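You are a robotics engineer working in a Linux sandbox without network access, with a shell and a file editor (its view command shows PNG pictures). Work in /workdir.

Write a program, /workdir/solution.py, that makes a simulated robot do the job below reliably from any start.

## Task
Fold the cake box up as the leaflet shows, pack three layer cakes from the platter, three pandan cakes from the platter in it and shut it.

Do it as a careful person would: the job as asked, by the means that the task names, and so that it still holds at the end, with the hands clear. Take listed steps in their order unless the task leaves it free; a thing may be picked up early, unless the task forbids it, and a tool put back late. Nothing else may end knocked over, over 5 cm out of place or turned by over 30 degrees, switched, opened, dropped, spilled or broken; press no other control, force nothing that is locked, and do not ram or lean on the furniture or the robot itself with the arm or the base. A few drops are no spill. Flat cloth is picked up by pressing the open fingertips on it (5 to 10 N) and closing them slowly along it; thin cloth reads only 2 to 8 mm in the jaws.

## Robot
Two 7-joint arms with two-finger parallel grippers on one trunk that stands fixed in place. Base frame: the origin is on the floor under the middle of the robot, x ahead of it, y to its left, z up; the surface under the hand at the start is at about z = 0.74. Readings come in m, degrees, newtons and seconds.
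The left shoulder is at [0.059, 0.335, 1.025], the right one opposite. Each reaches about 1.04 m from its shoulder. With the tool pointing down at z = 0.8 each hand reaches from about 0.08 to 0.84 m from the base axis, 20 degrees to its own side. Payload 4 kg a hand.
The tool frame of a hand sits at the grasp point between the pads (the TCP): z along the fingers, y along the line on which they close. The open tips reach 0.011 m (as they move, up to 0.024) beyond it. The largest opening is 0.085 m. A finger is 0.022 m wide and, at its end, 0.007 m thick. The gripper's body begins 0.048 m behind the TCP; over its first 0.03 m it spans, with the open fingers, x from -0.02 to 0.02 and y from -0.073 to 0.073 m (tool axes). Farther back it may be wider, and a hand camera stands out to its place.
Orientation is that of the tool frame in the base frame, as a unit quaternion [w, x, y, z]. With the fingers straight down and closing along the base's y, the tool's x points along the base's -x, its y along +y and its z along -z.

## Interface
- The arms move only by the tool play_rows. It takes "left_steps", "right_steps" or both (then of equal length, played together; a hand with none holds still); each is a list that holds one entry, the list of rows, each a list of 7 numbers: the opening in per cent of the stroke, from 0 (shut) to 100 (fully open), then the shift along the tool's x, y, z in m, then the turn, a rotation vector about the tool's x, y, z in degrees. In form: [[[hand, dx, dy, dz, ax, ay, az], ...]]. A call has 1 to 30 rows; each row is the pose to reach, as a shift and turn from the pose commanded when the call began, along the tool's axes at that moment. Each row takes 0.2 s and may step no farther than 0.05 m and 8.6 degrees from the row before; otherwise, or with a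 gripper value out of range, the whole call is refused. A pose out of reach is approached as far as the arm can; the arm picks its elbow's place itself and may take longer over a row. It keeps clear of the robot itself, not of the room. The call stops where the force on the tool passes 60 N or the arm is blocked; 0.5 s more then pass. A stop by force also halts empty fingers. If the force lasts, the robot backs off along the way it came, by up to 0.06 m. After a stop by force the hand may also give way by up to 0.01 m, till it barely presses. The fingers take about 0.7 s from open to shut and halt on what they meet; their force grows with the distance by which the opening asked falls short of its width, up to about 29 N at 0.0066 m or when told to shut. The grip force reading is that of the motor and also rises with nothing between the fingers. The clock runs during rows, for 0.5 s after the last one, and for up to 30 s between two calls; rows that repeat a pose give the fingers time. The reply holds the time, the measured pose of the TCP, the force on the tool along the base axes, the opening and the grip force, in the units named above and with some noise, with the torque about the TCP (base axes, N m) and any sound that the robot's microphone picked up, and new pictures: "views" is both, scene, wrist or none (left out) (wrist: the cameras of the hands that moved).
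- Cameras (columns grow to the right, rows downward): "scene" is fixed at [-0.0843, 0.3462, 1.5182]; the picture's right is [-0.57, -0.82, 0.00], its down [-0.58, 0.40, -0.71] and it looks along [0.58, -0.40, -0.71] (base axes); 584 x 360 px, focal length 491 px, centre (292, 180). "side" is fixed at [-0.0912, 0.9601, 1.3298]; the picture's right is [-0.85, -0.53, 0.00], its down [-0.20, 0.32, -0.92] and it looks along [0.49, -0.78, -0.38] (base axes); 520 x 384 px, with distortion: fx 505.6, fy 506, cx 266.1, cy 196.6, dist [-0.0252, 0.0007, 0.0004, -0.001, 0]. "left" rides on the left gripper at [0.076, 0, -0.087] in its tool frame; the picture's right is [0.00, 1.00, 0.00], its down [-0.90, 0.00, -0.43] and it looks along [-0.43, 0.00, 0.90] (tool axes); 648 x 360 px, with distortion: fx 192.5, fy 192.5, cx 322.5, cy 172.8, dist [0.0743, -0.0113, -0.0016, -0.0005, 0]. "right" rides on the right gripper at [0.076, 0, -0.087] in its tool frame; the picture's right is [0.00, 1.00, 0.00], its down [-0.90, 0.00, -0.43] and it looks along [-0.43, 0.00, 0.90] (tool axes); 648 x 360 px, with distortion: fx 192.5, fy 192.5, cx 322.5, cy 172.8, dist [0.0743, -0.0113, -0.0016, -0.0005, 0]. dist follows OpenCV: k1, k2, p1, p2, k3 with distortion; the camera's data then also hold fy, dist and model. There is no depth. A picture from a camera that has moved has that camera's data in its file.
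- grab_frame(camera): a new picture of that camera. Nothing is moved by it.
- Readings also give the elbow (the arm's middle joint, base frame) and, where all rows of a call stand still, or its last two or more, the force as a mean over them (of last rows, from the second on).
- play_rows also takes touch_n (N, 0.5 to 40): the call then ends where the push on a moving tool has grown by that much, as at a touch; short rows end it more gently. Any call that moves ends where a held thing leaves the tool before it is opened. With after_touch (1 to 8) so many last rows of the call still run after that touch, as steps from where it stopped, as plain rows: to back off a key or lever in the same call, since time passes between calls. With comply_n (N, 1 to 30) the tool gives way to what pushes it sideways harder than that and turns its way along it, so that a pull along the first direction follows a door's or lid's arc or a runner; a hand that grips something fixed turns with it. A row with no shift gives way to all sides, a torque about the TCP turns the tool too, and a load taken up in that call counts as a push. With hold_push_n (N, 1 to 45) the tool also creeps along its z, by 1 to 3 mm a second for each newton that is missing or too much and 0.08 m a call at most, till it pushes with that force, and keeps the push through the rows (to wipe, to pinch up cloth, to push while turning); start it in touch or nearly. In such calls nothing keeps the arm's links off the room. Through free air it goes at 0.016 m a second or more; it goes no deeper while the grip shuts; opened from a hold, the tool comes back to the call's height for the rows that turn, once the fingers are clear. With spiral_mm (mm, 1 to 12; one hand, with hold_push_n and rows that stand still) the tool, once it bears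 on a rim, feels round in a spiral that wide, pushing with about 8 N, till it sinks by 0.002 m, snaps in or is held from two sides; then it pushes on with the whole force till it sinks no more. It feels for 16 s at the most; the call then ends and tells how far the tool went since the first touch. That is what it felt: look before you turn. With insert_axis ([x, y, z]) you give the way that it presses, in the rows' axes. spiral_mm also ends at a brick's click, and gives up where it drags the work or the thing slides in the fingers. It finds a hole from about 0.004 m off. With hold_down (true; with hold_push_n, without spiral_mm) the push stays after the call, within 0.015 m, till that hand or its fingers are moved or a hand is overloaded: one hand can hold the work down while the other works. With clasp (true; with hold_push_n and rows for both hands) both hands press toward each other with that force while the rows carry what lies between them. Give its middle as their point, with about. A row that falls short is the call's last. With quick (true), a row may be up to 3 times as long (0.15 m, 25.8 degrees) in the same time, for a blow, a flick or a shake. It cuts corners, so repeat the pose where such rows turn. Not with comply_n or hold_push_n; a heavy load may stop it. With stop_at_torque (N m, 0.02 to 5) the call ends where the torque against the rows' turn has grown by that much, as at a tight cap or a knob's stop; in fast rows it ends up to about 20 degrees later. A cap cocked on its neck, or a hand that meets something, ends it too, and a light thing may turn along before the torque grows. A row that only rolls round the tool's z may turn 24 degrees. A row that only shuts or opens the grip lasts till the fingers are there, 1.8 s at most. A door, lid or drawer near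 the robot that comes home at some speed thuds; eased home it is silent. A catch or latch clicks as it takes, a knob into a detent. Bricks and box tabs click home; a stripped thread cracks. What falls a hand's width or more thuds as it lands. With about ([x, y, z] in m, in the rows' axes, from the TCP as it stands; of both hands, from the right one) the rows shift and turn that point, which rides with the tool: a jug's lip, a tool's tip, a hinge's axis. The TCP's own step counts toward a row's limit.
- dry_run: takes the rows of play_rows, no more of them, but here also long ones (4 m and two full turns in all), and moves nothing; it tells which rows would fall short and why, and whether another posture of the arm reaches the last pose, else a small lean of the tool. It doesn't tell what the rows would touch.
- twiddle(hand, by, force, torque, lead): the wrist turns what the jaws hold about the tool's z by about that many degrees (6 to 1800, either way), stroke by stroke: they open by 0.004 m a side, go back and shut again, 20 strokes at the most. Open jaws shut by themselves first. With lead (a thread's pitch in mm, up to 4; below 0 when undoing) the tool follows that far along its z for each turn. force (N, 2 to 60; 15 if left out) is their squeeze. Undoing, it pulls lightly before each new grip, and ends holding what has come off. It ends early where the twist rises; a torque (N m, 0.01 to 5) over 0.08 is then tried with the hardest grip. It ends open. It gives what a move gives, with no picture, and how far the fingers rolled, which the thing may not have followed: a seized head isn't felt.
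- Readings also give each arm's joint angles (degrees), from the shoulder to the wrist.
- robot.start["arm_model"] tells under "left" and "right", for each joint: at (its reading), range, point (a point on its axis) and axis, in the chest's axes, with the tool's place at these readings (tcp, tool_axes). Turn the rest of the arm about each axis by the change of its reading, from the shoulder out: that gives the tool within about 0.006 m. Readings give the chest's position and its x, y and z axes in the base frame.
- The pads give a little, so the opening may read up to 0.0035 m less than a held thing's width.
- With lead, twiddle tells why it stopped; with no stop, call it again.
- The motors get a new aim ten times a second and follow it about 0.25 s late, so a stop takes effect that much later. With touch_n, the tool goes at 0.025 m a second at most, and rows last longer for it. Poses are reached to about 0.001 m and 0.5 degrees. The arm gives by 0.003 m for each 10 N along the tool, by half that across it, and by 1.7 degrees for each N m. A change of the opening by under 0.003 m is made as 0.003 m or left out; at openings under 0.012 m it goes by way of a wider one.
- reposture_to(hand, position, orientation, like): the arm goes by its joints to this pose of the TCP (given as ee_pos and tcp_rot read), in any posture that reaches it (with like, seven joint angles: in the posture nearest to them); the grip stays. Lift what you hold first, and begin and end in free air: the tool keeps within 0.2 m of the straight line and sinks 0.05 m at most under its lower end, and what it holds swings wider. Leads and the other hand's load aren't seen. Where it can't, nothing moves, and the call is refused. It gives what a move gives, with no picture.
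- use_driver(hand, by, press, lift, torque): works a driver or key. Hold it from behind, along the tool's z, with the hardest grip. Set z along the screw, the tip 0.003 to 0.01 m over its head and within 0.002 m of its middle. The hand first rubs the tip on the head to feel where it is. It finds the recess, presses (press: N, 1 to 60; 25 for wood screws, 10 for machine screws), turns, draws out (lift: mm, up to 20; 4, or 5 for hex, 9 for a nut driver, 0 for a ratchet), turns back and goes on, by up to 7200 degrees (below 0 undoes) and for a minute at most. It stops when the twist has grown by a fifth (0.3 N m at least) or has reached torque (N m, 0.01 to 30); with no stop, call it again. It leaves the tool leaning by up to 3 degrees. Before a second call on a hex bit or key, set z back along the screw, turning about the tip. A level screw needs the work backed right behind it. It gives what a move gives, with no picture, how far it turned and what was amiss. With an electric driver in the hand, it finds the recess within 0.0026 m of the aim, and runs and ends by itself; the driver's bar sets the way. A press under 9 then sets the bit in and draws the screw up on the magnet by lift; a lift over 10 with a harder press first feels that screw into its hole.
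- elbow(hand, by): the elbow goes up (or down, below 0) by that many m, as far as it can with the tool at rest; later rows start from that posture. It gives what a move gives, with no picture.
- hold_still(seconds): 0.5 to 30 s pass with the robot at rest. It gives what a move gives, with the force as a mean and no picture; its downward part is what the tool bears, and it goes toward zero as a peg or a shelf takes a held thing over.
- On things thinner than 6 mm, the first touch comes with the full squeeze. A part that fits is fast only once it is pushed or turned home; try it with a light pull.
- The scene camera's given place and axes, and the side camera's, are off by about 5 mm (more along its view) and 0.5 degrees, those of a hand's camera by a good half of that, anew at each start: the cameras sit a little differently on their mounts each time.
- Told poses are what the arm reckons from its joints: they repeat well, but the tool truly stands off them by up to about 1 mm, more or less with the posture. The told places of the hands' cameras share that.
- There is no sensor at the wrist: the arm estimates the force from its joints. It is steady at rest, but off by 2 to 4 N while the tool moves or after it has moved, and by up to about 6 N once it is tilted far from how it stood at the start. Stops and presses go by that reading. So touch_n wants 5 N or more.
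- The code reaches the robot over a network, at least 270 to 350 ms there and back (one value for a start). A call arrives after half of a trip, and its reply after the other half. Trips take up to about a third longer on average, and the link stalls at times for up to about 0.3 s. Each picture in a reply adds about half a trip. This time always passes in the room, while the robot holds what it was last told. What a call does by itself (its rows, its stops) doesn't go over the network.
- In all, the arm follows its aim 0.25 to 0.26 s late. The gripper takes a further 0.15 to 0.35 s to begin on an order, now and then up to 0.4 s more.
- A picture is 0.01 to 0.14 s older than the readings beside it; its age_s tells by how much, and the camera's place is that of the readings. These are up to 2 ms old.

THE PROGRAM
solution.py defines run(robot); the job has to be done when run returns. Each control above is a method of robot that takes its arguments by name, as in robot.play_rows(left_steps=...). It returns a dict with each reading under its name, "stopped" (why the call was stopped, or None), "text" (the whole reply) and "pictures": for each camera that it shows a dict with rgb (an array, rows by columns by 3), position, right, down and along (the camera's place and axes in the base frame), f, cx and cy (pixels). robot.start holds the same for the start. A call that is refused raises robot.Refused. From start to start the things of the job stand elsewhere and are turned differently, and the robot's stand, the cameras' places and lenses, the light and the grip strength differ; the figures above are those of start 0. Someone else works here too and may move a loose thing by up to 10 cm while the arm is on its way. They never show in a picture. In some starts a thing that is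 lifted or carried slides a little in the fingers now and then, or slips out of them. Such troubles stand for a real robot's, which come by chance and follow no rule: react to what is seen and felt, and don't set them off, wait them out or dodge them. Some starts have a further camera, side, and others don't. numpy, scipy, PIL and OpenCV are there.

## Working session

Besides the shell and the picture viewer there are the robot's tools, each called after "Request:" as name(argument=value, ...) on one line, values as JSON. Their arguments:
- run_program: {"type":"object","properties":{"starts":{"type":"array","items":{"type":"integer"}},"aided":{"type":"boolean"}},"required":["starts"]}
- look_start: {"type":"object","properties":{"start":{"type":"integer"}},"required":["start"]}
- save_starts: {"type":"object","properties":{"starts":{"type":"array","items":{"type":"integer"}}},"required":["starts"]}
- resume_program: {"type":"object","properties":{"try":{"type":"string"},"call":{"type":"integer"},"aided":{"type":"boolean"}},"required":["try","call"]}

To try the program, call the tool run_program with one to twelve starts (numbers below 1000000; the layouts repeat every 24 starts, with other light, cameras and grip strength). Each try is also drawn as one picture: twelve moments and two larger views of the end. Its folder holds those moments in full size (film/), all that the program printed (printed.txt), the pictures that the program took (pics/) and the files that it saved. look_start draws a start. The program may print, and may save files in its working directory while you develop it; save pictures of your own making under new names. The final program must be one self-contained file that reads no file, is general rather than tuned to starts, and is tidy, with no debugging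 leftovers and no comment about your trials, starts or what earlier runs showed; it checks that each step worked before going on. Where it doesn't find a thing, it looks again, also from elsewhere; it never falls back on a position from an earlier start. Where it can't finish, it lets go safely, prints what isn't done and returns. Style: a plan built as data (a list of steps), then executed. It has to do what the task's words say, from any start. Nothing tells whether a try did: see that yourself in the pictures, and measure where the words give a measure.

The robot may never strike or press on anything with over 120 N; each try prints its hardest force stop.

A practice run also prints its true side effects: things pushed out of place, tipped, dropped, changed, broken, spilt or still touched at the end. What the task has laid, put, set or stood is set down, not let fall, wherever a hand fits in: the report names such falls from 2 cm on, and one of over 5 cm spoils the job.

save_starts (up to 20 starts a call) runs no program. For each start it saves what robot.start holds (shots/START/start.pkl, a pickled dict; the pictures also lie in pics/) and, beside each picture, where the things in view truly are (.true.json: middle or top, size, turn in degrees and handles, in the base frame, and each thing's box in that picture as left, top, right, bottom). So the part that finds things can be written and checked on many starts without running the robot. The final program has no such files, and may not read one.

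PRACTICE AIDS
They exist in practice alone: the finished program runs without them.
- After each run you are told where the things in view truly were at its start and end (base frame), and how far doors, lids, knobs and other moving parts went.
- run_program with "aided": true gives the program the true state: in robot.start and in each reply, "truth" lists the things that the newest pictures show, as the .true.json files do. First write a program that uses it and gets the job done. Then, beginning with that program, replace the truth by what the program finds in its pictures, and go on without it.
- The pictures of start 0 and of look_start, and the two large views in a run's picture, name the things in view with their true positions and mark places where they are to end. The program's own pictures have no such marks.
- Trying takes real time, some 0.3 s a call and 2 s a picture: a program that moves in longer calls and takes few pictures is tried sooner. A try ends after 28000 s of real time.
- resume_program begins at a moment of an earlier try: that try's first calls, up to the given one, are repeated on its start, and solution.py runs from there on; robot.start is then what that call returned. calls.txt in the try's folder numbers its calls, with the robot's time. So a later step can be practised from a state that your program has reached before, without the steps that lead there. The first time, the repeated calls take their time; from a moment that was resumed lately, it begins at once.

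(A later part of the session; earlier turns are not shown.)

```bash
cd /workdir/src; cat c_steps.py
```

```text
# ---------------------------------------------------------------- working on the box

FLAT_PLACE = (0.435, -0.16)
NEAR_WING_X, LID_WORK_X = 0.478, 0.44
CARRYING_HEIGHT = 74
LIGHT_GRIP, JAW_GRID = {'layer': 28.6, 'pandan': 37.9}, 1.15
CAKE_SIZE = {'layer': (42, 30), 'pandan': (40, 40)}

Seat = namedtuple('Seat', 'kind x y turn')
SEATS = [Seat('layer', -52, 2, 0), Seat('layer', 0, 2, 0), Seat('layer', 52, 2, 0),
         Seat('pandan', -31, 44, 90), Seat('pandan', 31, 44, 90), Seat('pandan', 0, -39, 90)]

Edge = namedtuple('Edge', 'panel hinge out length hand cam force hold fold_hold fold_to')
RIGHT_SIDE = Edge('right side', (91.5, -20), (1, 0), 49, 'left', (1, 0), 19, (0, -20), (-40, -20), 165)
LEFT_SIDE = Edge('left side', (-91.5, -20), (-1, 0), 49, 'right', (-1, 0), 19, (5, -20), (45, -20), 165)
INNER_WALL = Edge('inner wall', (0, -129), (0, -1), 49, 'left', (0, 1), 15, (0, 15), None, None)
FRONT_WALL = Edge('front wall', (0, -76.5), (0, -1), 57.5, 'left', (0, 1), 18, (0, 15), None, None)
RIGHT_WING = Edge('right wing', (87.3, 201), (1, 0), 41.2, 'right', (-1, 0), 18, (-22, 182), (-66, 168), 172)
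LEFT_WING = Edge('left wing', (-87.3, 201), (-1, 0), 41.2, 'right', (-1, 0), 18, (12, 182), (50, 172), 172)
FLAP = Edge('flap', (0, 268), (0, 1), 39, 'right', (0, 1), 23, (0, 160), (0, 155), 130)


def other(hand):
    return HANDS[1 - HANDS.index(hand)]


def holding(box, hand, at, z=3, force=0, along=(0, 0), lean=28):
    """Shut fingers that press the card on the table, the hand leaning toward its own arm."""
    end = 1 if hand == 'right' else -1
    short = max(0, stretch(hand, box.pose((*at, 3), (0, end * lean))) - 0.705) * 1000
    tilt = np.clip((short - 24) / 3, 0, 16), end * (lean + min(short / 4, 6))
    return box.poke((*at, z), (0, 0, -1), tilt, (0, 1), (*along, -force))


def pinching(box, z, width, x=0):
    """The left hand astride the finished front wall."""
    return box.pose((x, -73, z), (x / 4, 0), (1, 0), width)


def slide_blank(job, attempt):
    """Drag the flat blank under both hands to where both arms can work on it."""
    arms, goal = job.arms, job.flat_place()
    flat = job.angles['front wall'] + job.angles['inner wall'] < 12

    def fingers(box, z, force=0):
        return dict(left=box.pose((0, -105, z), (0, -12), (1, 0), push=(0, 0, -force)) if flat
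                    else floor_hold(box, 'left', z + 4, force),
                    right=box.pose((0, 160, z), (0, 12), (-1, 0), push=(0, 0, -force)))
    box = job.approach(lambda box: fingers(box, 65))
    arms.go(feel=True, **fingers(box, 10))
    arms.go(step=4, **fingers(box, 4, 10))
    arms.go(step=20, spin=4, **fingers(goal, 4, 10))
    arms.go(**fingers(goal, 30))
    job.box = goal


def edge_pose(box, edge, reach, z, force=0, down=0, lean=0):
    """The flank of the open fingers at reach from a panel's crease, pushing toward it."""
    out = np.array(edge.out, float)
    return box.pose((*(edge.hinge + out * reach), z), out * lean, edge.cam, 38, (-11 * np.sign(out @ edge.cam), 0),
                    (*(-out * force), -down))


def edge_arc(box, edge, angle, force, below):
    """The same, on the free edge of a panel that stands at angle."""
    return edge_pose(box, edge, edge.length * cos(angle) - force / 20, edge.length * sin(angle) - below, force)


def raise_edge(edge, job, attempt):
    """Start the fold of a flat panel: one hand holds the blank, the other pushes the cut edge up."""
    arms, hand, holder = job.arms, edge.hand, other(edge.hand)
    length, force = edge.length, edge.force + 3 * attempt
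    box = job.approach(lambda box: {hand: edge_pose(box, edge, length + 8, 65), holder: holding(box, holder, edge.hold, 65)})
    arms.go(feel=True, **{hand: edge_pose(box, edge, length + 8, 10), holder: holding(box, holder, edge.hold, 10)})
    arms.go(step=4, **{hand: edge_pose(box, edge, length + 8, -1), holder: holding(box, holder, edge.hold)})
    grip = arms.tip(holder)
    arms.go(step=5, **{holder: holding(box, holder, edge.hold, force=20)})
    try:
        arms.bear(holder, np.array([0, 0, -42.0]), keep=True)
    except Trouble:
        arms.go(step=5, **{holder: holding(box, holder, edge.hold, force=42)})

    def moved():
        return Frame(*(box.origin + arms.tip(holder) - grip)[:2], box.yaw)
    arms.go(step=4, **{hand: [edge_pose(moved(), edge, length, -1), edge_arc(moved(), edge, 0, force, 1)]})
    arms.bear(hand, box.R @ [*(-force * np.array(edge.out)), 0], rise=18)
    arms.go(step=5, **{hand: [edge_arc(moved(), edge, 15, 4, 1), edge_pose(moved(), edge, length + 10, 10)]})
    arms.settle(hand)
    at = moved()
    arms.go(step=4, **{hand: [edge_pose(at, edge, length + 10, -1), edge_pose(at, edge, length, -1),
                              edge_arc(at, edge, 8, force - 2, 6), edge_arc(at, edge, 25, force - 2, 6),
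                              edge_arc(at, edge, 40, force * 0.6, 7), edge_arc(at, edge, 55, force * 0.45, 8)]})
    arms.go(step=10, **{hand: edge_pose(at, edge, length + 6, 25)})
    job.box = moved()
    arms.go(step=10, **{holder: holding(job.box, holder, edge.hold, 15)})
    arms.settle(holder)


def fold_edge(edge, job, attempt):
    """Fold a raised panel far over, so that it springs back to about a right angle."""
    arms, hand, holder = job.arms, edge.hand, other(edge.hand)
    box = job.approach(lambda box: {hand: edge_pose(box, edge, edge.length + 6, 65),
                                    holder: holding(box, holder, edge.fold_hold, 65)})
    radius = edge.length - 10

    def hold(force=0):
        return holding(box, holder, edge.fold_hold, force=28, along=np.array(edge.out) * force)

    def over(angle, down=0):
        return edge_pose(box, edge, radius * cos(angle) + 1.5 * sin(angle), 1.5 + radius * sin(angle) - 1.5 * cos(angle),
                         6 * sin(angle), down, np.clip((angle - 90) / 3, 0, 12) * (angle < 145))
    arms.go(feel=True, **{hand: edge_pose(box, edge, edge.length + 6, 10), holder: holding(box, holder, edge.fold_hold, 10)})
    arms.go(step=5, **{hand: edge_arc(box, edge, 20, 0, 10), holder: hold()})
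    arms.go(step=6, **{hand: [edge_arc(box, edge, 40, 6, 10), edge_arc(box, edge, 55, 8, 10), edge_arc(box, edge, 75, 6, 10),
                              over(90), over(105), over(118), over(min(edge.fold_to, 135))], holder: hold(3)})
    if edge.fold_to > 135:
        arms.go(step=5, **{hand: [over(150), over(162)] + [over(edge.fold_to, 14)] * 3, holder: hold()})
    arms.go(step=12, **{hand: [over(a) for a in (150, 120, 100) if a < edge.fold_to]
                        + [edge_pose(box, edge, 22, edge.length - 8)]})
    arms.go(step=10, **{holder: holding(box, holder, edge.fold_hold, 10)})


def floor_hold(box, hand, z=7.4, force=0):
    """Both open fingers on the floor, the hand leaning toward its own arm."""
    end = 1 if hand == 'right' else -1
    return box.pose((0, end * 23, z), (0, end * 25), (0, 1), 60, push=(0, 0, -force))


def fold_ear(side, end, job, attempt):
    """Sweep an ear round with one finger, then squeeze it flat against its side wall."""
    arms, hand = job.arms, 'right' if end > 0 else 'left'
    holder = other(hand)

    def finger(box, x, y, z, width):
        return box.pose((side * (x + width / 2), end * y, z), (-side * np.clip((x - 105) / 5, 0, 7), end * 15), (0, -end), width)

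    def sweeping(angle):
        normal = np.array([cos(angle), sin(angle)])
        x, y = np.array([94 - 36 * sin(angle), 73 + 36 * cos(angle)]) + normal * (1.5 + np.abs(normal) @ [6, 10])
        return finger(box, x + 6, y - 4, 20, np.clip(angle * 0.8, 0, 55))
    box = job.approach(lambda box: {hand: finger(box, 143, 78, 68, 0), holder: floor_hold(box, holder, 75)})
    arms.go(feel=True, **{hand: finger(box, 143, 78, 20, 0), holder: floor_hold(box, holder, 15)})
    arms.go(step=4, **{holder: floor_hold(box, holder, force=24)})
    arms.go(step=8, **{hand: [sweeping(a) for a in (-40, -20, 0, 20, 40, 60, 80, 100, 120, 135)]})
    arms.go(step=8, **{hand: [finger(box, 70, 38, 20, 35)] * 2 + [finger(box, 75, 36, 20, 22)] * 2
                       + [finger(box, 80, 36, 20, 13)] * 3})
    arms.go(step=12, **{hand: [finger(box, 72, 36, 20, 24)] * 2 + [finger(box, 60, 36, 20, 36)] * 2
                        + [finger(box, 44, 36, 20, 50)] * 3 + [finger(box, 44, 40, 45, 50), finger(box, 50, 50, 75, 55)]})
    arms.go(step=8, **{holder: floor_hold(box, holder, 15)})


def roll_front(job, attempt):
    """Crease the wall top by laying the inner wall over flat on the front wall."""
    arms = job.arms

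    def behind(box, y, z, force=0):
        return box.poke((55, y, z), (0, 1, 0), (6, -16), (1, 0), (0, force, 0))

    def rolling(angle, radius, force):
        normal = np.array([0, sin(angle), cos(angle)])
        spot = np.array([55, -125.5, 1.5]) + 7 * np.array([0, -cos(angle * 0.4), sin(angle * 0.4)]) \
            + radius * np.array([0, -cos(angle), sin(angle)]) - 1.5 * normal
        return box.poke(spot, normal, (6, -16), (1, 0), normal * force)

    def wall_hold(box, z=3, force=0):
        return holding(box, 'right', (-5, -92), z, force, lean=12)
    box = job.approach(lambda box: dict(left=behind(box, -186, 65), right=wall_hold(box, 65)))
    arms.go(feel=True, left=behind(box, -186, 10), right=wall_hold(box, 10))
    arms.go(step=5, right=wall_hold(box, force=30))
    arms.go(step=6, left=[behind(box, -168, 12, 4), behind(box, -160, 20, 7), rolling(70, 30, 7), rolling(85, 32, 6),
                          rolling(100, 32, 6)])
    arms.go(step=12, left=behind(box, -165, 30))
    arms.go(step=20, right=[wall_hold(box, 10), wall_hold(box, 60), floor_hold(box, 'right', 60), floor_hold(box, 'right', 15)])
    arms.go(step=5, right=floor_hold(box, 'right', force=30))
    arms.go(step=6, left=[rolling(85, 36, 3), rolling(105, 32, 6), rolling(125, 29, 6), rolling(145, 27, 7),
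                          rolling(165, 26, 8)] + [rolling(184, 26, 16)] * 3)
    arms.go(step=12, left=[rolling(150, 30, 0), rolling(110, 34, 0), behind(box, -150, 35)])
    arms.go(step=8, right=floor_hold(box, 'right', 15))


def lock_front(job, attempt):
    """Turn the inner wall down between the jaws and press its tabs into their slots."""
    arms = job.arms

    def jaws(box, y, z, width, lean=0, force=0):
        return box.pose((40, y, z), (12, -lean), (1, 0), width, (0, width / 2), (0, force, 0))

    def top(z, force=0, lean=3):
        return box.pose((-60, -71, z), (-18, lean), (0, 1), push=(0, 0, -force))

    def hold(box, z, force=0):
        return box.pose((-15, 32, z), (-8, 22), (0, 1), push=(0, 0, -force))

    def behind(box, angle, back=0, force=0):
        return jaws(box, -78 - 56 * cos(angle) - back, max(8, 56 * sin(angle) - 8 - max(0, angle - 40) / 2), 85, 0, force)

    def astride(width):
        return [jaws(box, -73.5 - width / 2, 20, width)] * 4
    start = min(job.angles['front wall'], 60)
    box = job.approach(lambda box: dict(left=raised(behind(box, start, 13), 70), right=hold(box, 70)))
    arms.go(feel=True, left=behind(box, start, 13), right=hold(box, 15))
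    arms.go(step=5, right=hold(box, 8, 30))
    arms.go(step=6, left=[behind(box, a, 0, 4) for a in np.linspace(start, 65, 4)]
            + [jaws(box, -88, 38, 75, 10, 3), jaws(box, -79, 41, 72, 28, 4)])
    arms.go(left=[jaws(box, -79, 41, w, 28, 4) for w in (66, 60, 54, 48, 44, 44)])
    arms.go(step=4, spin=4, left=[jaws(box, -79, 38, 42, 14, 4), jaws(box, -79, 34, 40, 0, 4), jaws(box, -79, 29, 35, 0, 4),
                                  jaws(box, -79, 24, 29, 0, 4), jaws(box, -79, 21, 23, 0, 3), jaws(box, -78.5, 20, 18, 0, 2)])
    arms.go(left=[jaws(box, -76, 20, 10)] * 2 + astride(0))
    arms.go(step=25, right=[hold(box, 15), hold(box, 75), top(75), top(64)])
    arms.clicks = 0
    arms.go(step=5, right=top(55, 38))
    for width in (13, 0, 13, 0, 13):
        if arms.clicks < 2 or width:
            arms.go(left=astride(width))
        if arms.clicks >= 2 and width:
            break
    arms.go(step=5, spin=4, right=[top(56, 5), top(54, 10, 16)] + [top(50, 42, 16)] * 3)
    arms.go(left=astride(36))
    arms.go(step=10, right=top(65, 0, 16))


def slide_tray(x, job, attempt):
    """Carry the tray along the table by its front wall, to x and up to the platter."""
    arms, goal = job.arms, job.tray_place(x)
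    box = job.approach(lambda box: dict(left=pinching(box, 70, 45)))
    job.pinch(pinching(box, 22, 45))
    arms.go(step=15, spin=3, left=pinching(goal, 22, 0))
    arms.go(left=[pinching(goal, 22, 36)] * 4)
    job.box = goal


def lid_point(wall, lid, along, flap=0, down=0):
    """A point (y, z) on the outside of the lid or its flap, and the outward normal there."""
    slope = wall + lid
    normal = np.array([sin(slope + flap), -cos(slope + flap)])
    point = np.array([76.5 + 48.8 * cos(wall) + along * cos(slope) + down * cos(slope + flap),
                      1.5 + 48.8 * sin(wall) + along * sin(slope) + down * sin(slope + flap)])
    return point + 1.5 * normal, normal


def lift_lid(job, attempt):
    """Tip the tray so that a finger gets under the lid, and fold the back wall up."""
    arms = job.arms

    def tipped(angle, width=0):
        pose, Q, pivot = pinching(box, 22, width, 30), turn(box.R[:, 0], angle), box.point((0, -78, 0))
        return Pose(pivot + Q @ (pose.p - pivot), Q @ pose.R, width)

    def under(box, wall, lid, lean, force=0, back=0):
        end, normal = lid_point(wall, lid, 144.2)
        way = np.array([sin(lean), cos(lean)] if wall + lid + lean < 90 else [cos(wall + lid), sin(wall + lid)])
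        y, z = end - 16 * way
        return box.pose((-30, y + back, z), (0, lean), (0, 1), 0, (-11, 0), (0, *(-force * normal)))
    box = job.approach(lambda box: dict(left=pinching(box, 70, 45, 30), right=raised(under(box, 11, 0, 35, back=40), 50)))
    job.pinch(pinching(box, 22, 45, 30))
    arms.go(spin=3, left=tipped(14), right=under(box, 11, 0, 35, back=40))
    arms.go(step=15, right=under(box, 11, 0, 35))
    arms.go(spin=3, left=tipped(0))
    arms.go(step=15, right=[under(box, *a, 1.5) for a in ((20, 2, 35), (30, 4, 35), (42, 6, 35), (55, 8, 35), (68, 10, 28),
                                                          (80, 12, 20), (90, 14, 14))])
    arms.go(step=20, right=[under(box, *a) for a in ((75, 10, 20), (60, 8, 25), (45, 5, 25), (30, 0, 25))]
            + [under(box, 30, 0, 20, back=45), raised(under(box, 30, 0, 10, back=45), 110)])
    arms.go(left=[pinching(box, 22, 36, 30)] * 4)


def cake_grip(at, z, width):
    """The left hand over a place, its jaws closing along the place's y."""
    return at.pose((0, 0, z), width=width)


def grip_place(cake, others):
    """The cake's place, turned so that the wrist is at ease and the fingers have room."""
    at, width = cake.at, CAKE_SIZE[cake.kind][1]
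    ease = np.degrees(np.arctan2(at.y - SHOULDER['left'][1], at.x - SHOULDER['left'][0])) - 80
    places = [Frame(at.x, at.y, ease + wrap(at.yaw + a - ease, 180)) for a in range(0, 180, 180 if cake.kind == 'layer' else 15)]

    def room(place):
        fingers = place.point([(x, s * (width / 2 + y), 0) for x in (-11, 0, 11) for y in (7, 20) for s in (1, -1)])
        return min(8, np.linalg.norm(fingers[:, None, :2] - others[None, :, :2], axis=2).min() * 1000)
    return max(places, key=lambda place: room(place) - abs(place.yaw - ease) / 100)


def light_opening(arms, pose, nominal):
    """An opening near nominal that the jaws reach in full, found by trying it in free air.

    The jaws halt on a coarse grid, and they squeeze hard if they halt short of the opening asked.
    """
    opening = nominal
    for _ in range(8):
        arms.go(left=[pose, pose._replace(width=opening)])
        halt = arms.measured('left').width
        if halt < opening - 0.1:
            break
        opening = nominal + wrap(halt + 0.3 - nominal, JAW_GRID)
    arms.go(left=pose)
    return opening


def pack_cake(seat, job, attempt):
    """Take a cake with a light grip and set it down at its seat in the box."""
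    arms, width = job.arms, CAKE_SIZE[seat.kind][1]
    cake = job.loose_cake(seat.kind)
    above = cake_grip(grip_place(cake, job.obstacles(cake)), 100, width + 14)
    arms.travel(left=above)
    grip = light_opening(arms, above, LIGHT_GRIP[seat.kind])
    for _ in range(4):
        at = grip_place(cake, job.obstacles(cake))
        arms.travel(left=cake_grip(at, 100, width + 14))
        arms.go(left=cake_grip(at, 62 if job.in_box(cake) else 45, width + 14))
        before, cake = cake, job.cake_near(cake)
        if cake.at.off(before.at)[0] < 8:
            break
    at, z = grip_place(cake, job.obstacles(cake)), cake.foot + 9
    goal = Frame(*job.box.point((seat.x, seat.y, 0))[:2], job.box.yaw + seat.turn)
    arms.go(left=cake_grip(at, 62 if job.in_box(cake) else 45, width + 14))
    arms.go(feel=True, left=cake_grip(at, z, grip)._replace(width=width + 14))
    arms.go(left=cake_grip(at, z, grip))

    def set_down(place, z):
        arms.go(step=15, left=cake_grip(place, z, grip))
        arms.go(left=cake_grip(place, z, grip)._replace(width=width + 5))
        arms.go(step=20, left=cake_grip(place, CARRYING_HEIGHT, width + 5))
    try:
        arms.go(step=20, left=cake_grip(at, CARRYING_HEIGHT, grip))
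        job.check_cake_held()
        arms.go(step=35, left=cake_grip(goal, CARRYING_HEIGHT, grip))
        job.check_box(['left'])
        job.check_cake_held()
    except Trouble:
        arms.go(step=35, left=cake_grip(at, CARRYING_HEIGHT, grip))
        set_down(at, z if job.cake_held() else z + 16)
        raise
    set_down(goal, 12.5)


def backing(box, y, z, lean=40):
    """The left hand's open fingers outside the front wall."""
    return box.pose((0, y, z), (0, -lean), (0, 1), 60, (11, 0))


def pressing(box, slope, lean, width=60, down=2, forward=0):
    """One finger of the right hand on the sloping lid, the other behind the back wall."""
    return box.pose((0, 21, 52 + 55.5 * np.tan(np.radians(slope))), (0, lean), (-1, 0), width, (0, -width / 2),
                    (0, -forward, -down))


def on_lid(box, z, force=0):
    """The left hand's open fingers on the front of the lid."""
    return box.pose((0, -52, z), (0, -15), (0, 1), 60, (-11, 0), (0, 0, -force))


def swing_lid(job):
    """Swing the lid over until its flap is about to meet the front wall."""
    arms = job.arms

    def swinging(box, wall, lid, along, lean, back=0):
        (y, z), normal = lid_point(wall, lid, along)
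        return box.poke((0, y + back, z), (0, *-normal), (0, lean), (-1, 0), (0, *(-1.5 * normal)))

    def behind(box, back, up):
        pose = pressing(box, 25, 40)
        return pose._replace(p=pose.p + box.R @ (0, back, up) / 1000)
    creased = job.angles['lid'] > 25
    box = job.approach(lambda box: dict(
        left=backing(box, -100, 90), right=behind(box, 135, 130) if creased else raised(swinging(box, 30, 0, 134, 25, 45), 110)))
    if creased:
        arms.go(step=25, left=[backing(box, -100, 42), backing(box, -79, 42)], right=behind(box, 135, 5))
        arms.go(step=8, right=[behind(box, 20, 12), behind(box, 3, 12), behind(box, 0, 0)])
        return box
    arms.go(step=25, left=[backing(box, -100, 42), backing(box, -79, 42)],
            right=[swinging(box, 30, 0, 134, 25, 45), swinging(box, 30, 0, 134, 28, 10)])
    arms.go(step=12, right=[swinging(box, *a) for a in ((36, 0, 134, 30), (50, 4, 133, 30), (65, 9, 131, 28), (80, 12, 126, 25),
                                                        (89, 16, 118, 22), (90, 30, 104, 20), (90, 42, 90, 20),
                                                        (90, 54, 76, 20), (90, 65, 62, 20))])
    arms.go(right=[pressing(box, 25, 20, w) for w in (0, 13, 26, 38, 50, 60, 60)])
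    return box


def tuck_lid(job, attempt):
    """The right hand brings the lid down while the left hand tucks the flap in behind the front wall."""
    arms = job.arms
    box = swing_lid(job)

    def tucking(slope, flap, down=26, force=6, out=0):
        point, normal = lid_point(88, 92 - slope, 142.7, flap, down)
        return box.pose((0, *(point + normal * out)), (0, -10), (0, 1), 60, (11, 0), (0, *(-normal * force)))
    arms.go(step=20, right=pressing(box, 25, 35),
            left=[backing(box, -100, 50), backing(box, -100, 95, 25), tucking(25, 75, 26, 0, 15)])
    arms.go(step=5, left=tucking(25, 75, 26, 0))
    course = ((24, 85, 26), (22, 95, 26), (20, 104, 26), (16, 103, 26), (13, 100, 24))
    arms.go(step=4, left=[tucking(*a) for a in course], right=[pressing(box, a[0], 35, down=3, forward=4) for a in course])
    arms.go(step=5, left=backing(box, -90, 62, 10), right=pressing(box, 8, 35, down=4))
    arms.go(step=4, right=pressing(box, 1, 35, down=6))
    arms.go(step=15, left=[backing(box, -90, 80, 10), on_lid(box, 80), on_lid(box, 64)])
    arms.go(step=4, left=[on_lid(box, 47.5, 3)] * 2)
    arms.go(step=10, right=box.pose((0, 28, 70), (0, 35), (-1, 0), 60, (0, -30)))
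    arms.go(step=10, left=on_lid(box, 70))


def press_lid(job, attempt):
    """Press the tucked lid down till it is level with the walls."""
    box = job.approach(lambda box: dict(left=on_lid(box, 110)))
    job.arms.go(step=6, left=[on_lid(box, 47.5 - attempt, 3)] * 3)
    job.arms.go(step=10, left=on_lid(box, 70))
```

```bash
cd /workdir/src; cat d_plan.py; cat b_truth.py; cat z_dev.py
```

```text
# ---------------------------------------------------------------- the job

class Job:
    """What is known of the things on the table, and the moves that all steps share."""

    def __init__(self, robot):
        self.arms = Arms(robot)
        self.eyes = Eyes(self.arms)
        self.box = None
        self.angles = {}
        self.platter = None
        self.cakes = []

    def clear_y(self, x, half_width):
        """The least y of the platter within a strip of the table."""
        rim = self.platter[np.abs(self.platter[:, 0] - x) < half_width]
        return rim[:, 1].min() if len(rim) else np.inf

    def flat_place(self):
        x, y = FLAT_PLACE
        return Frame(x, min(y, self.clear_y(x, 0.05) - 0.228, self.clear_y(x, 0.16) - 0.2), 180)

    def tray_place(self, x):
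        return Frame(x, min(0.0, self.clear_y(x, 0.11) - 0.093), 180)

    def let_go(self):
        """Open the jaws that hold card."""
        for hand, aim in self.arms.aim.items():
            width = self.arms.measured(hand).width
            if width > 2.5 and self.arms.grip(hand) > 8:
                self.arms.go(**{hand: aim._replace(width=min(width + 25, STROKE))})

    def lift_hands(self):
        self.arms.go(**{h: raised(aim, max(0, 130 - (aim.p[2] - TABLE) * 1000)) for h, aim in self.arms.aim.items()})

    def park(self):
        """Lift both hands off the work and take them to where they see the whole box."""
        arms = self.arms
        self.lift_hands()
        arms.travel(left=within_reach('left', self.box.pose((25, -150, 235), cam=(1, 0))),
                    right=within_reach('right', self.box.pose((-25, 185, 235), cam=(-1, 0))))
        arms.tidy_elbows()
        arms.settle(*filter(arms.astray, HANDS))

    def look(self):
        self.park()
        self.box, self.angles = self.eyes.box(self.box, self.angles)
        self.cakes = self.eyes.cakes(self)

    def approach(self, poses):
        """Take the hands to poses(box) and return the box once it is seen to lie there still."""
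        goals = poses(self.box)
        self.arms.travel(**goals)
        self.check_box(goals)
        return self.box

    def check_box(self, hands):
        if self.eyes.glance(self.box, hands).off(self.box)[0] > 6:
            raise Trouble('the box has been moved')

    def in_box(self, cake):
        x, y, _ = self.box.local(cake.at.origin)
        return abs(x) < 90 and abs(y) < 76

    def seated(self, cake):
        x, y, _ = self.box.local(cake.at.origin)
        return any(seat.kind == cake.kind and np.hypot(x - seat.x, y - seat.y) < 12 for seat in SEATS)

    def loose_cake(self, kind):
        """The next cake to pack: one that lies astray in the box, else the nearest one."""
        loose = [c for c in self.cakes if c.kind == kind and not self.seated(c)]
        if not loose:
            raise Trouble(f'no {kind} cake is in sight')
        return min(loose, key=lambda c: c.at.off(self.box)[0])

    def cake_near(self, cake):
        """The same cake in a new picture."""
        self.cakes = self.eyes.cakes(self, fresh=True)
        loose = [c for c in self.cakes if c.kind == cake.kind and not self.seated(c)]
        if not loose:
            raise Trouble(f'the {cake.kind} cake is gone')
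        return min(loose, key=lambda c: c.at.off(cake.at)[0])

    def obstacles(self, cake):
        """Points on the outlines of the tray and of all other cakes."""
        angles = np.arange(0, 360, 4)
        ring = np.stack([cos(angles), sin(angles), 0 * angles], 1)
        square = ring / np.abs(ring).max(1, keepdims=True)
        return np.vstack([self.box.point(square * (90, 70, 0))]
                         + [c.at.point((square if c.kind == 'layer' else ring) * (*CAKE_SIZE[c.kind], 0) / 2)
                            for c in self.cakes if c is not cake])

    def cake_held(self):
        if self.arms.grip('left') < LEAST_GRIP:
            self.arms.go(left=self.arms.aim['left'])
        return self.arms.grip('left') >= LEAST_GRIP

    def check_cake_held(self):
        if not self.cake_held():
            raise Trouble('the cake has left the jaws')

    def pinch(self, pose):
        """Shut the left hand on the finished front wall."""
        self.arms.go(feel=True, left=pose)
        self.arms.go(left=[pose._replace(width=0)] * 4)
        if not 7 < self.arms.measured('left').width < 12.5:
            self.arms.go(left=[pose] * 4)
            raise Trouble('the front wall is not between the jaws')


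def lies_at(place, slack, job):
    distance, angle = job.box.off(place(job))
    return distance < 9 * slack and angle < 3 * slack


def stands(panel, least, job):
    return job.angles[panel] >= least


def front_locked(job):
    return job.angles['front wall'] > 84 and job.angles['inner wall'] > 168


def taken(seat, job):
    return any(c.kind == seat.kind and np.hypot(*(job.box.local(c.at.origin)[:2] - (seat.x, seat.y))) < 12 for c in job.cakes)


def lid_down(least, job):
    return job.angles['back wall'] > 80 and job.angles['back wall'] + job.angles['lid'] > least


# A step is worked at till done(job) holds; what it needs is restored before each attempt.
Step = namedtuple('Step', 'name act done tries needs', defaults=(3, None))


def blank_step(slack=1):
    return Step('lay the blank ready', slide_blank, partial(lies_at, Job.flat_place, slack), 5)


def tray_step(x, slack=1):
    return Step('move the tray', partial(slide_tray, x), partial(lies_at, lambda job: job.tray_place(x), slack))


def raise_step(edge, least):
    return Step(f'raise the {edge.panel}', partial(raise_edge, edge), partial(stands, edge.panel, least), 4)


def fold_step(edge, least):
    return Step(f'fold the {edge.panel}', partial(fold_edge, edge), partial(stands, edge.panel, least))


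def ear_step(side, end):
    panel = f"{'right' if side > 0 else 'left'} {'back' if end > 0 else 'front'} ear"
    return Step(f'fold the {panel} in', partial(fold_ear, side, end), partial(stands, panel, 78))


def cake_step(number, seat):
    return Step(f'pack {seat.kind} cake {number}', partial(pack_cake, seat), partial(taken, seat), 5)


def stage(placing, *steps):
    """Steps for which the box is first put in a place, and put back if it strays far from it."""
    return [placing(slack=1)] + [step._replace(needs=placing(slack=4)) for step in steps]


TUCK_STEP = Step('swing the lid over and tuck its flap in', tuck_lid, partial(lid_down, 165))
PLAN = [
    *stage(blank_step,
           raise_step(RIGHT_SIDE, 18), fold_step(RIGHT_SIDE, 78),
           raise_step(LEFT_SIDE, 18), fold_step(LEFT_SIDE, 78),
           ear_step(1, 1), ear_step(-1, 1), ear_step(1, -1), ear_step(-1, -1),
           raise_step(INNER_WALL, 15),
           Step('roll the wall top', roll_front, partial(stands, 'inner wall', 75)),
           raise_step(FRONT_WALL, 17),
           Step('lock the front wall', lock_front, front_locked)),
    *stage(partial(tray_step, NEAR_WING_X),
           raise_step(RIGHT_WING, 18), fold_step(RIGHT_WING, 87)),
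    *stage(partial(tray_step, LID_WORK_X),
           raise_step(LEFT_WING, 18), fold_step(LEFT_WING, 87),
           raise_step(FLAP, 18), fold_step(FLAP, 55),
           Step('lift the lid', lift_lid, partial(stands, 'back wall', 28)),
           *[cake_step(n % 3 + 1, seat) for n, seat in enumerate(SEATS)],
           TUCK_STEP),
    Step('press the lid home', press_lid, partial(lid_down, 177), needs=TUCK_STEP),
]


def carry_out(step, job):
    """Work at a step until it is seen to be done."""
    for attempt in range(step.tries):
        if step.done(job):
            return True
        if step.needs and not carry_out(step.needs, job):
            return False
        try:
            step.act(job, attempt)
        except Trouble as trouble:
            print(f'{step.name}: {trouble}')
            job.let_go()
        job.look()
    return step.done(job)


def run(robot):
    job, left = Job(robot), list(PLAN)
    try:
        job.eyes.survey(job)
        job.look()
        while left and carry_out(left[0], job):
            left.pop(0)
    except Trouble as trouble:
        print(trouble)
        with suppress(Trouble):
            job.let_go()
            job.lift_hands()
    if left:
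        print('Not done:', '; '.join(step.name for step in left))

NAMES={'right lid wing':'right wing','left lid wing':'left wing','lid flap':'flap'}
class Eyes:
    def __init__(s,arms): s.arms=arms; s.T={}
    def grab(s):
        pics={}
        for h in HANDS:
            r=s.arms.robot.grab_frame(camera=h); pics[h]=r['pictures'][h]; s.take(r); s.last=r
        return pics
    def take(s,r):
        for t in r.get('truth') or []: s.T[NAMES.get(t['name'][9:],t['name'][9:]) if 'now' in t else t['name']]=t
    def survey(s,job):
        s.take(s.arms.robot.start)
        L,R=Frame(0.45,0.17,180).pose((0,0,300)),Frame(0.45,-0.2,180).pose((0,0,300))
        s.arms.unwind('right',R); s.arms.unwind('left',L); s.arms.go(left=L,right=R); s.grab()
        C=np.array([t['centre'][:2] for t in s.last['truth']+s.arms.robot.start['truth'] if t['name'].endswith(' cake')]); C=np.unique(C.round(3),axis=0); u=np.linalg.svd(C-C.mean(0))[2][0]
        t=s.T.get('platter') or dict(centre=C.mean(0),yaw=np.degrees(np.arctan2(u[1],u[0]))-90); F=Frame(*t['centre'][:2],t['yaw']); k=np.linspace(-1,1,40)
        job.platter=np.array([F.point((75*a,120*b,0)) for u in k for a,b in((u,1),(u,-1),(1,u),(-1,u))])
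        job.box,job.angles=s.state()
        if not FROM: s.arms.travel(left=within_reach('left',job.box.pose((0,-150,235),cam=(0,1))),right=job.box.pose((0,200,235),cam=(0,-1))); s.grab()
    def state(s):
        b=s.T['cake box']; A={n:0. for n in SHORT}; A.update({n:SPY.T[k] for n,k in SHORT.items() if k in SPY.T}); A['inner wall']+=A['wall top']
        F=Frame(*b['centre'][:2],b['yaw'])
        if 'lid' in s.T:
            y,z=F.local(s.T['lid']['centre'])[1:]; w=np.arange(0,100,0.5); l=s.T['lid']['now']
            A['back wall']=w[np.argmin(np.hypot(76.5+48.8*cos(w)+71*cos(w+l)-y,1.5+48.8*sin(w)+71*sin(w+l)-z))]
        return F,A
    def cakes(s,job,fresh=False):
        if fresh: s.last=s.arms.robot.grab_frame(camera='left')
        return [Cake(t['name'][:-5],Frame(*t['centre'][:2],t['yaw']),(t['foot_top_z'][0]-TABLE)*1000) for t in s.last['truth'] if t['name'].endswith(' cake')]
    def glance(s,box,hands):
        for h in hands: s.take(s.arms.robot.grab_frame(camera=h))
        return s.state()[0]
    def box(s,box,angles):
        s.pics=s.grab(); return s.state()

# ======== development only
import sys,pickle,os
SHORT={'front wall':'FW','wall top':'TOP','inner wall':'IW','right side':'RS','left side':'LS','right front ear':'RFE','left front ear':'LFE','right back ear':'RBE','left back ear':'LBE','back wall':'BW','lid':'LID','right wing':'RW','left wing':'LW','flap':'FL'}
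_N={'right lid wing':'right wing','left lid wing':'left wing','lid flap':'flap'}
class Spy:
    def __init__(s,robot):
        s.r=robot; s.start=robot.start; s.Refused=getattr(robot,'Refused',Exception); s.n=0; s.A={}; s.job=None; s.f=open('log.txt','w'); s.T={}; s.pics=[]; s.step=''; s.P={}
        if 'arm_model' not in s.start: s.start=dict(s.start,arm_model=MODEL0)
    def say(s,*a): print(*a,file=s.f,flush=True)
    def __getattr__(s,name):
        def call(**k):
            r=getattr(s.r,name)(**k); s.n+=1
            fr=sys._getframe(1)
            while fr.f_back and isinstance(fr.f_locals.get('self'),Arms): fr=fr.f_back
            A={}
            for t in r.get('truth') or []:
                if 'now' in t: A[SHORT[_N.get(t['name'][9:],t['name'][9:])]]=t['now']
                if t['name']=='cake box': s.T['box']=t
            for i,t in enumerate(t for t in r.get('truth') or [] if 'now' not in t and 'inside' not in t['name'] and t['name']!='cake box'):
                old=s.P.setdefault(t['name'],[]); c=np.array(t['centre'])
                if old and len(old)>=(3 if t['name'].endswith(' cake') else 1) and min(np.linalg.norm(c-o) for o in old)>0.006:
                    if 'lid' not in s.step.replace('lift the lid','') and not(t['name'].endswith(' cake') and fr.f_code.co_name in('pack_cake','glance','grasp','set_down') and np.linalg.norm(c-r.get('left_ee_pos',c))<0.04): s.say(s.n,'MOVED',t['name'],c,'tilt',t['tilt'])
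                if not old or min(np.linalg.norm(c-o) for o in old)>0.006: old.append(c)
            ch=' '.join(f'{n}={v:.0f}' for n,v in A.items() if abs(v-s.A.get(n,0))>1.2); s.A.update({n:v for n,v in A.items() if abs(v-s.A.get(n,0))>1.2}); s.T.update(A)
            B=s.job.box if s.job and s.job.box else Frame(0,0,0); b=s.T.get('box'); o=''
            if b and name!='grab_frame': o='(%.0f %.0f %.0f %.0f t%d)'%(*B.local(b['centre']),wrap(b['yaw']-B.yaw),b['tilt'])
            F=' '.join(h[0]+','.join('%.0f'%v for v in np.array(r[h+'_wrist_force'])@B.R) for h in HANDS if h+'_wrist_force' in r and np.linalg.norm(r[h+'_wrist_force'])>4.5)
            for t in r.get('truth') or []:
                if t['name'].endswith(' cake') and fr.f_code.co_name in('pack_cake','grasp','set_down') and np.hypot(*(np.array(t['centre'])-r['left_ee_pos'])[:2])<0.025: F+=' cake%s t%d'%(np.round((np.array(t['centre'])-r['left_ee_pos'])*1000),t['tilt'])
            if fr.f_code.co_name in('pack_cake','grasp','set_down'): F+=' w%.1f g%.1f'%(r['left_width']*1000,r['left_gripper_force'])
            snd=[l for l in r['text'].split('\n') if 'heard' in l or 'short' in l]
            if name!='grab_frame':
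                pickle.dump((s.n,{k:v for k,v in r.items() if k!='pictures'}),open('log.pkl','ab'))
                if fr.f_code.co_name not in('park','lift_hands') or ch or F or snd or r['stopped'] or name!='play_rows': s.say(s.n,f'{fr.f_code.co_name}:{fr.f_lineno}'+('' if name=='play_rows' else ' '+name),ch,o,F,*snd,r['stopped'] or '')
            else:
                cam=k['camera']; p=dict(r['pictures'][cam]); p['rgb']=cv2.imencode('.png',p['rgb'])[1]
                pickle.dump(dict(n=s.n,cam=cam,pic=p,step=getattr(s,'step',''),who=fr.f_code.co_name,truth=r.get('truth'),all=dict(s.T),aim=dict((h,tuple(a)) for h,a in s.job.arms.aim.items())),open('views.pkl','ab'))
                if ch: s.say(s.n,'  ',ch)
            return r
        return call
_run=run; _carry=carry_out; _Job=Job; SPY=None
class Job(_Job):
    def __init__(s,robot): _Job.__init__(s,robot); SPY.job=s
def carry_out(step,job):
    if step not in PLAN and step.done(job): return True
    SPY.step=step.name; SPY.say('##',step.name)
    def act(job,attempt,f=step.act): SPY.say(SPY.n,'TRY',attempt); return f(job,attempt)
    ok=_carry(step._replace(act=act),job); SPY.say('   ->',ok,'%.3f %.3f %.1f'%(job.box.x,job.box.y,job.box.yaw%360),' '.join(f'{SHORT[n]}={v:.0f}' for n,v in job.angles.items() if abs(v)>2),'elb',np.round(job.arms.reply['right_elbow'],2)); return ok
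def run(robot):
    global SPY,PLAN
    SPY=Spy(robot); names=[s.name for s in PLAN]
    PLAN=PLAN[names.index(FROM) if FROM else 0:names.index(UPTO)+1 if UPTO else None]
    try: _run(SPY)
    except Trouble as e: print('TROUBLE',e)
MODEL0={'left': {'at': [-5.81, 19.54, -24.33, 84.35, 8.13, 77.94, 160.97], 'range': [[-175.0, 175.0], [-126.0, 126.0], [-175.0, 175.0], [2.0, 145.0], [-175.0, 175.0], [-117.0, 117.0], [-175.0, 175.0]], 'point': [[0.06, 0.33, -0.1284], [0.0595, 0.3353, 0.0], [0.1288, 0.3488, 0.1983], [0.197, 0.3499, 0.3974], [0.3878, 0.2776, 0.3544], [0.4856, 0.2437, 0.3321], [0.4853, 0.2437, 0.1646]], 'axis': [[0.0, 0.0, -1.0], [-0.1012, 0.9949, 0.0], [0.3328, 0.0339, 0.9424], [0.2941, 0.9458, -0.1378], [0.9244, -0.3181, -0.2106], [0.3255, 0.9455, 0.0004], [-0.0014, 0.001, -1.0]], 'slides': [False, False, False, False, False, False, False], 'tcp': [0.4851, 0.2438, 0.0226], 'tool_axes': [[-1.0, -0.0006, 0.0014], [-0.0006, 1.0, 0.001], [-0.0014, 0.001, -1.0]]}, 'right': {'at': [-1.26, 19.53, -39.86, 81.61, 12.49, 83.22, 141.71], 'range': [[-175.0, 175.0], [-126.0, 126.0], [-175.0, 175.0], [2.0, 145.0], [-175.0, 175.0], [-117.0, 117.0], [-175.0, 175.0]], 'point': [[0.06, -0.33, -0.1284], [0.0599, -0.3354, 0.0], [0.1301, -0.3433, 0.1983], [0.1966, -0.3399, 0.3979], [0.3551, -0.2063, 0.375], [0.4374, -0.1408, 0.3627], [0.4376, -0.1405, 0.1953]], 'axis': [[0.0, 0.0, 1.0], [0.022, 0.9998, 0.0], [-0.3342, 0.0074, -0.9425], [-0.587, 0.7807, 0.2143], [-0.7783, -0.6171, 0.1163], [-0.6213, 0.7836, -0.0005], [-0.0017, -0.0006, 1.0]], 'slides': [False, False, False, False, False, False, False], 'tcp': [0.4378, -0.1404, 0.0532], 'tool_axes': [[-1.0, -0.0021, -0.0017], [-0.0021, 1.0, 0.0006], [0.0017, 0.0006, -1.0]]}}
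```

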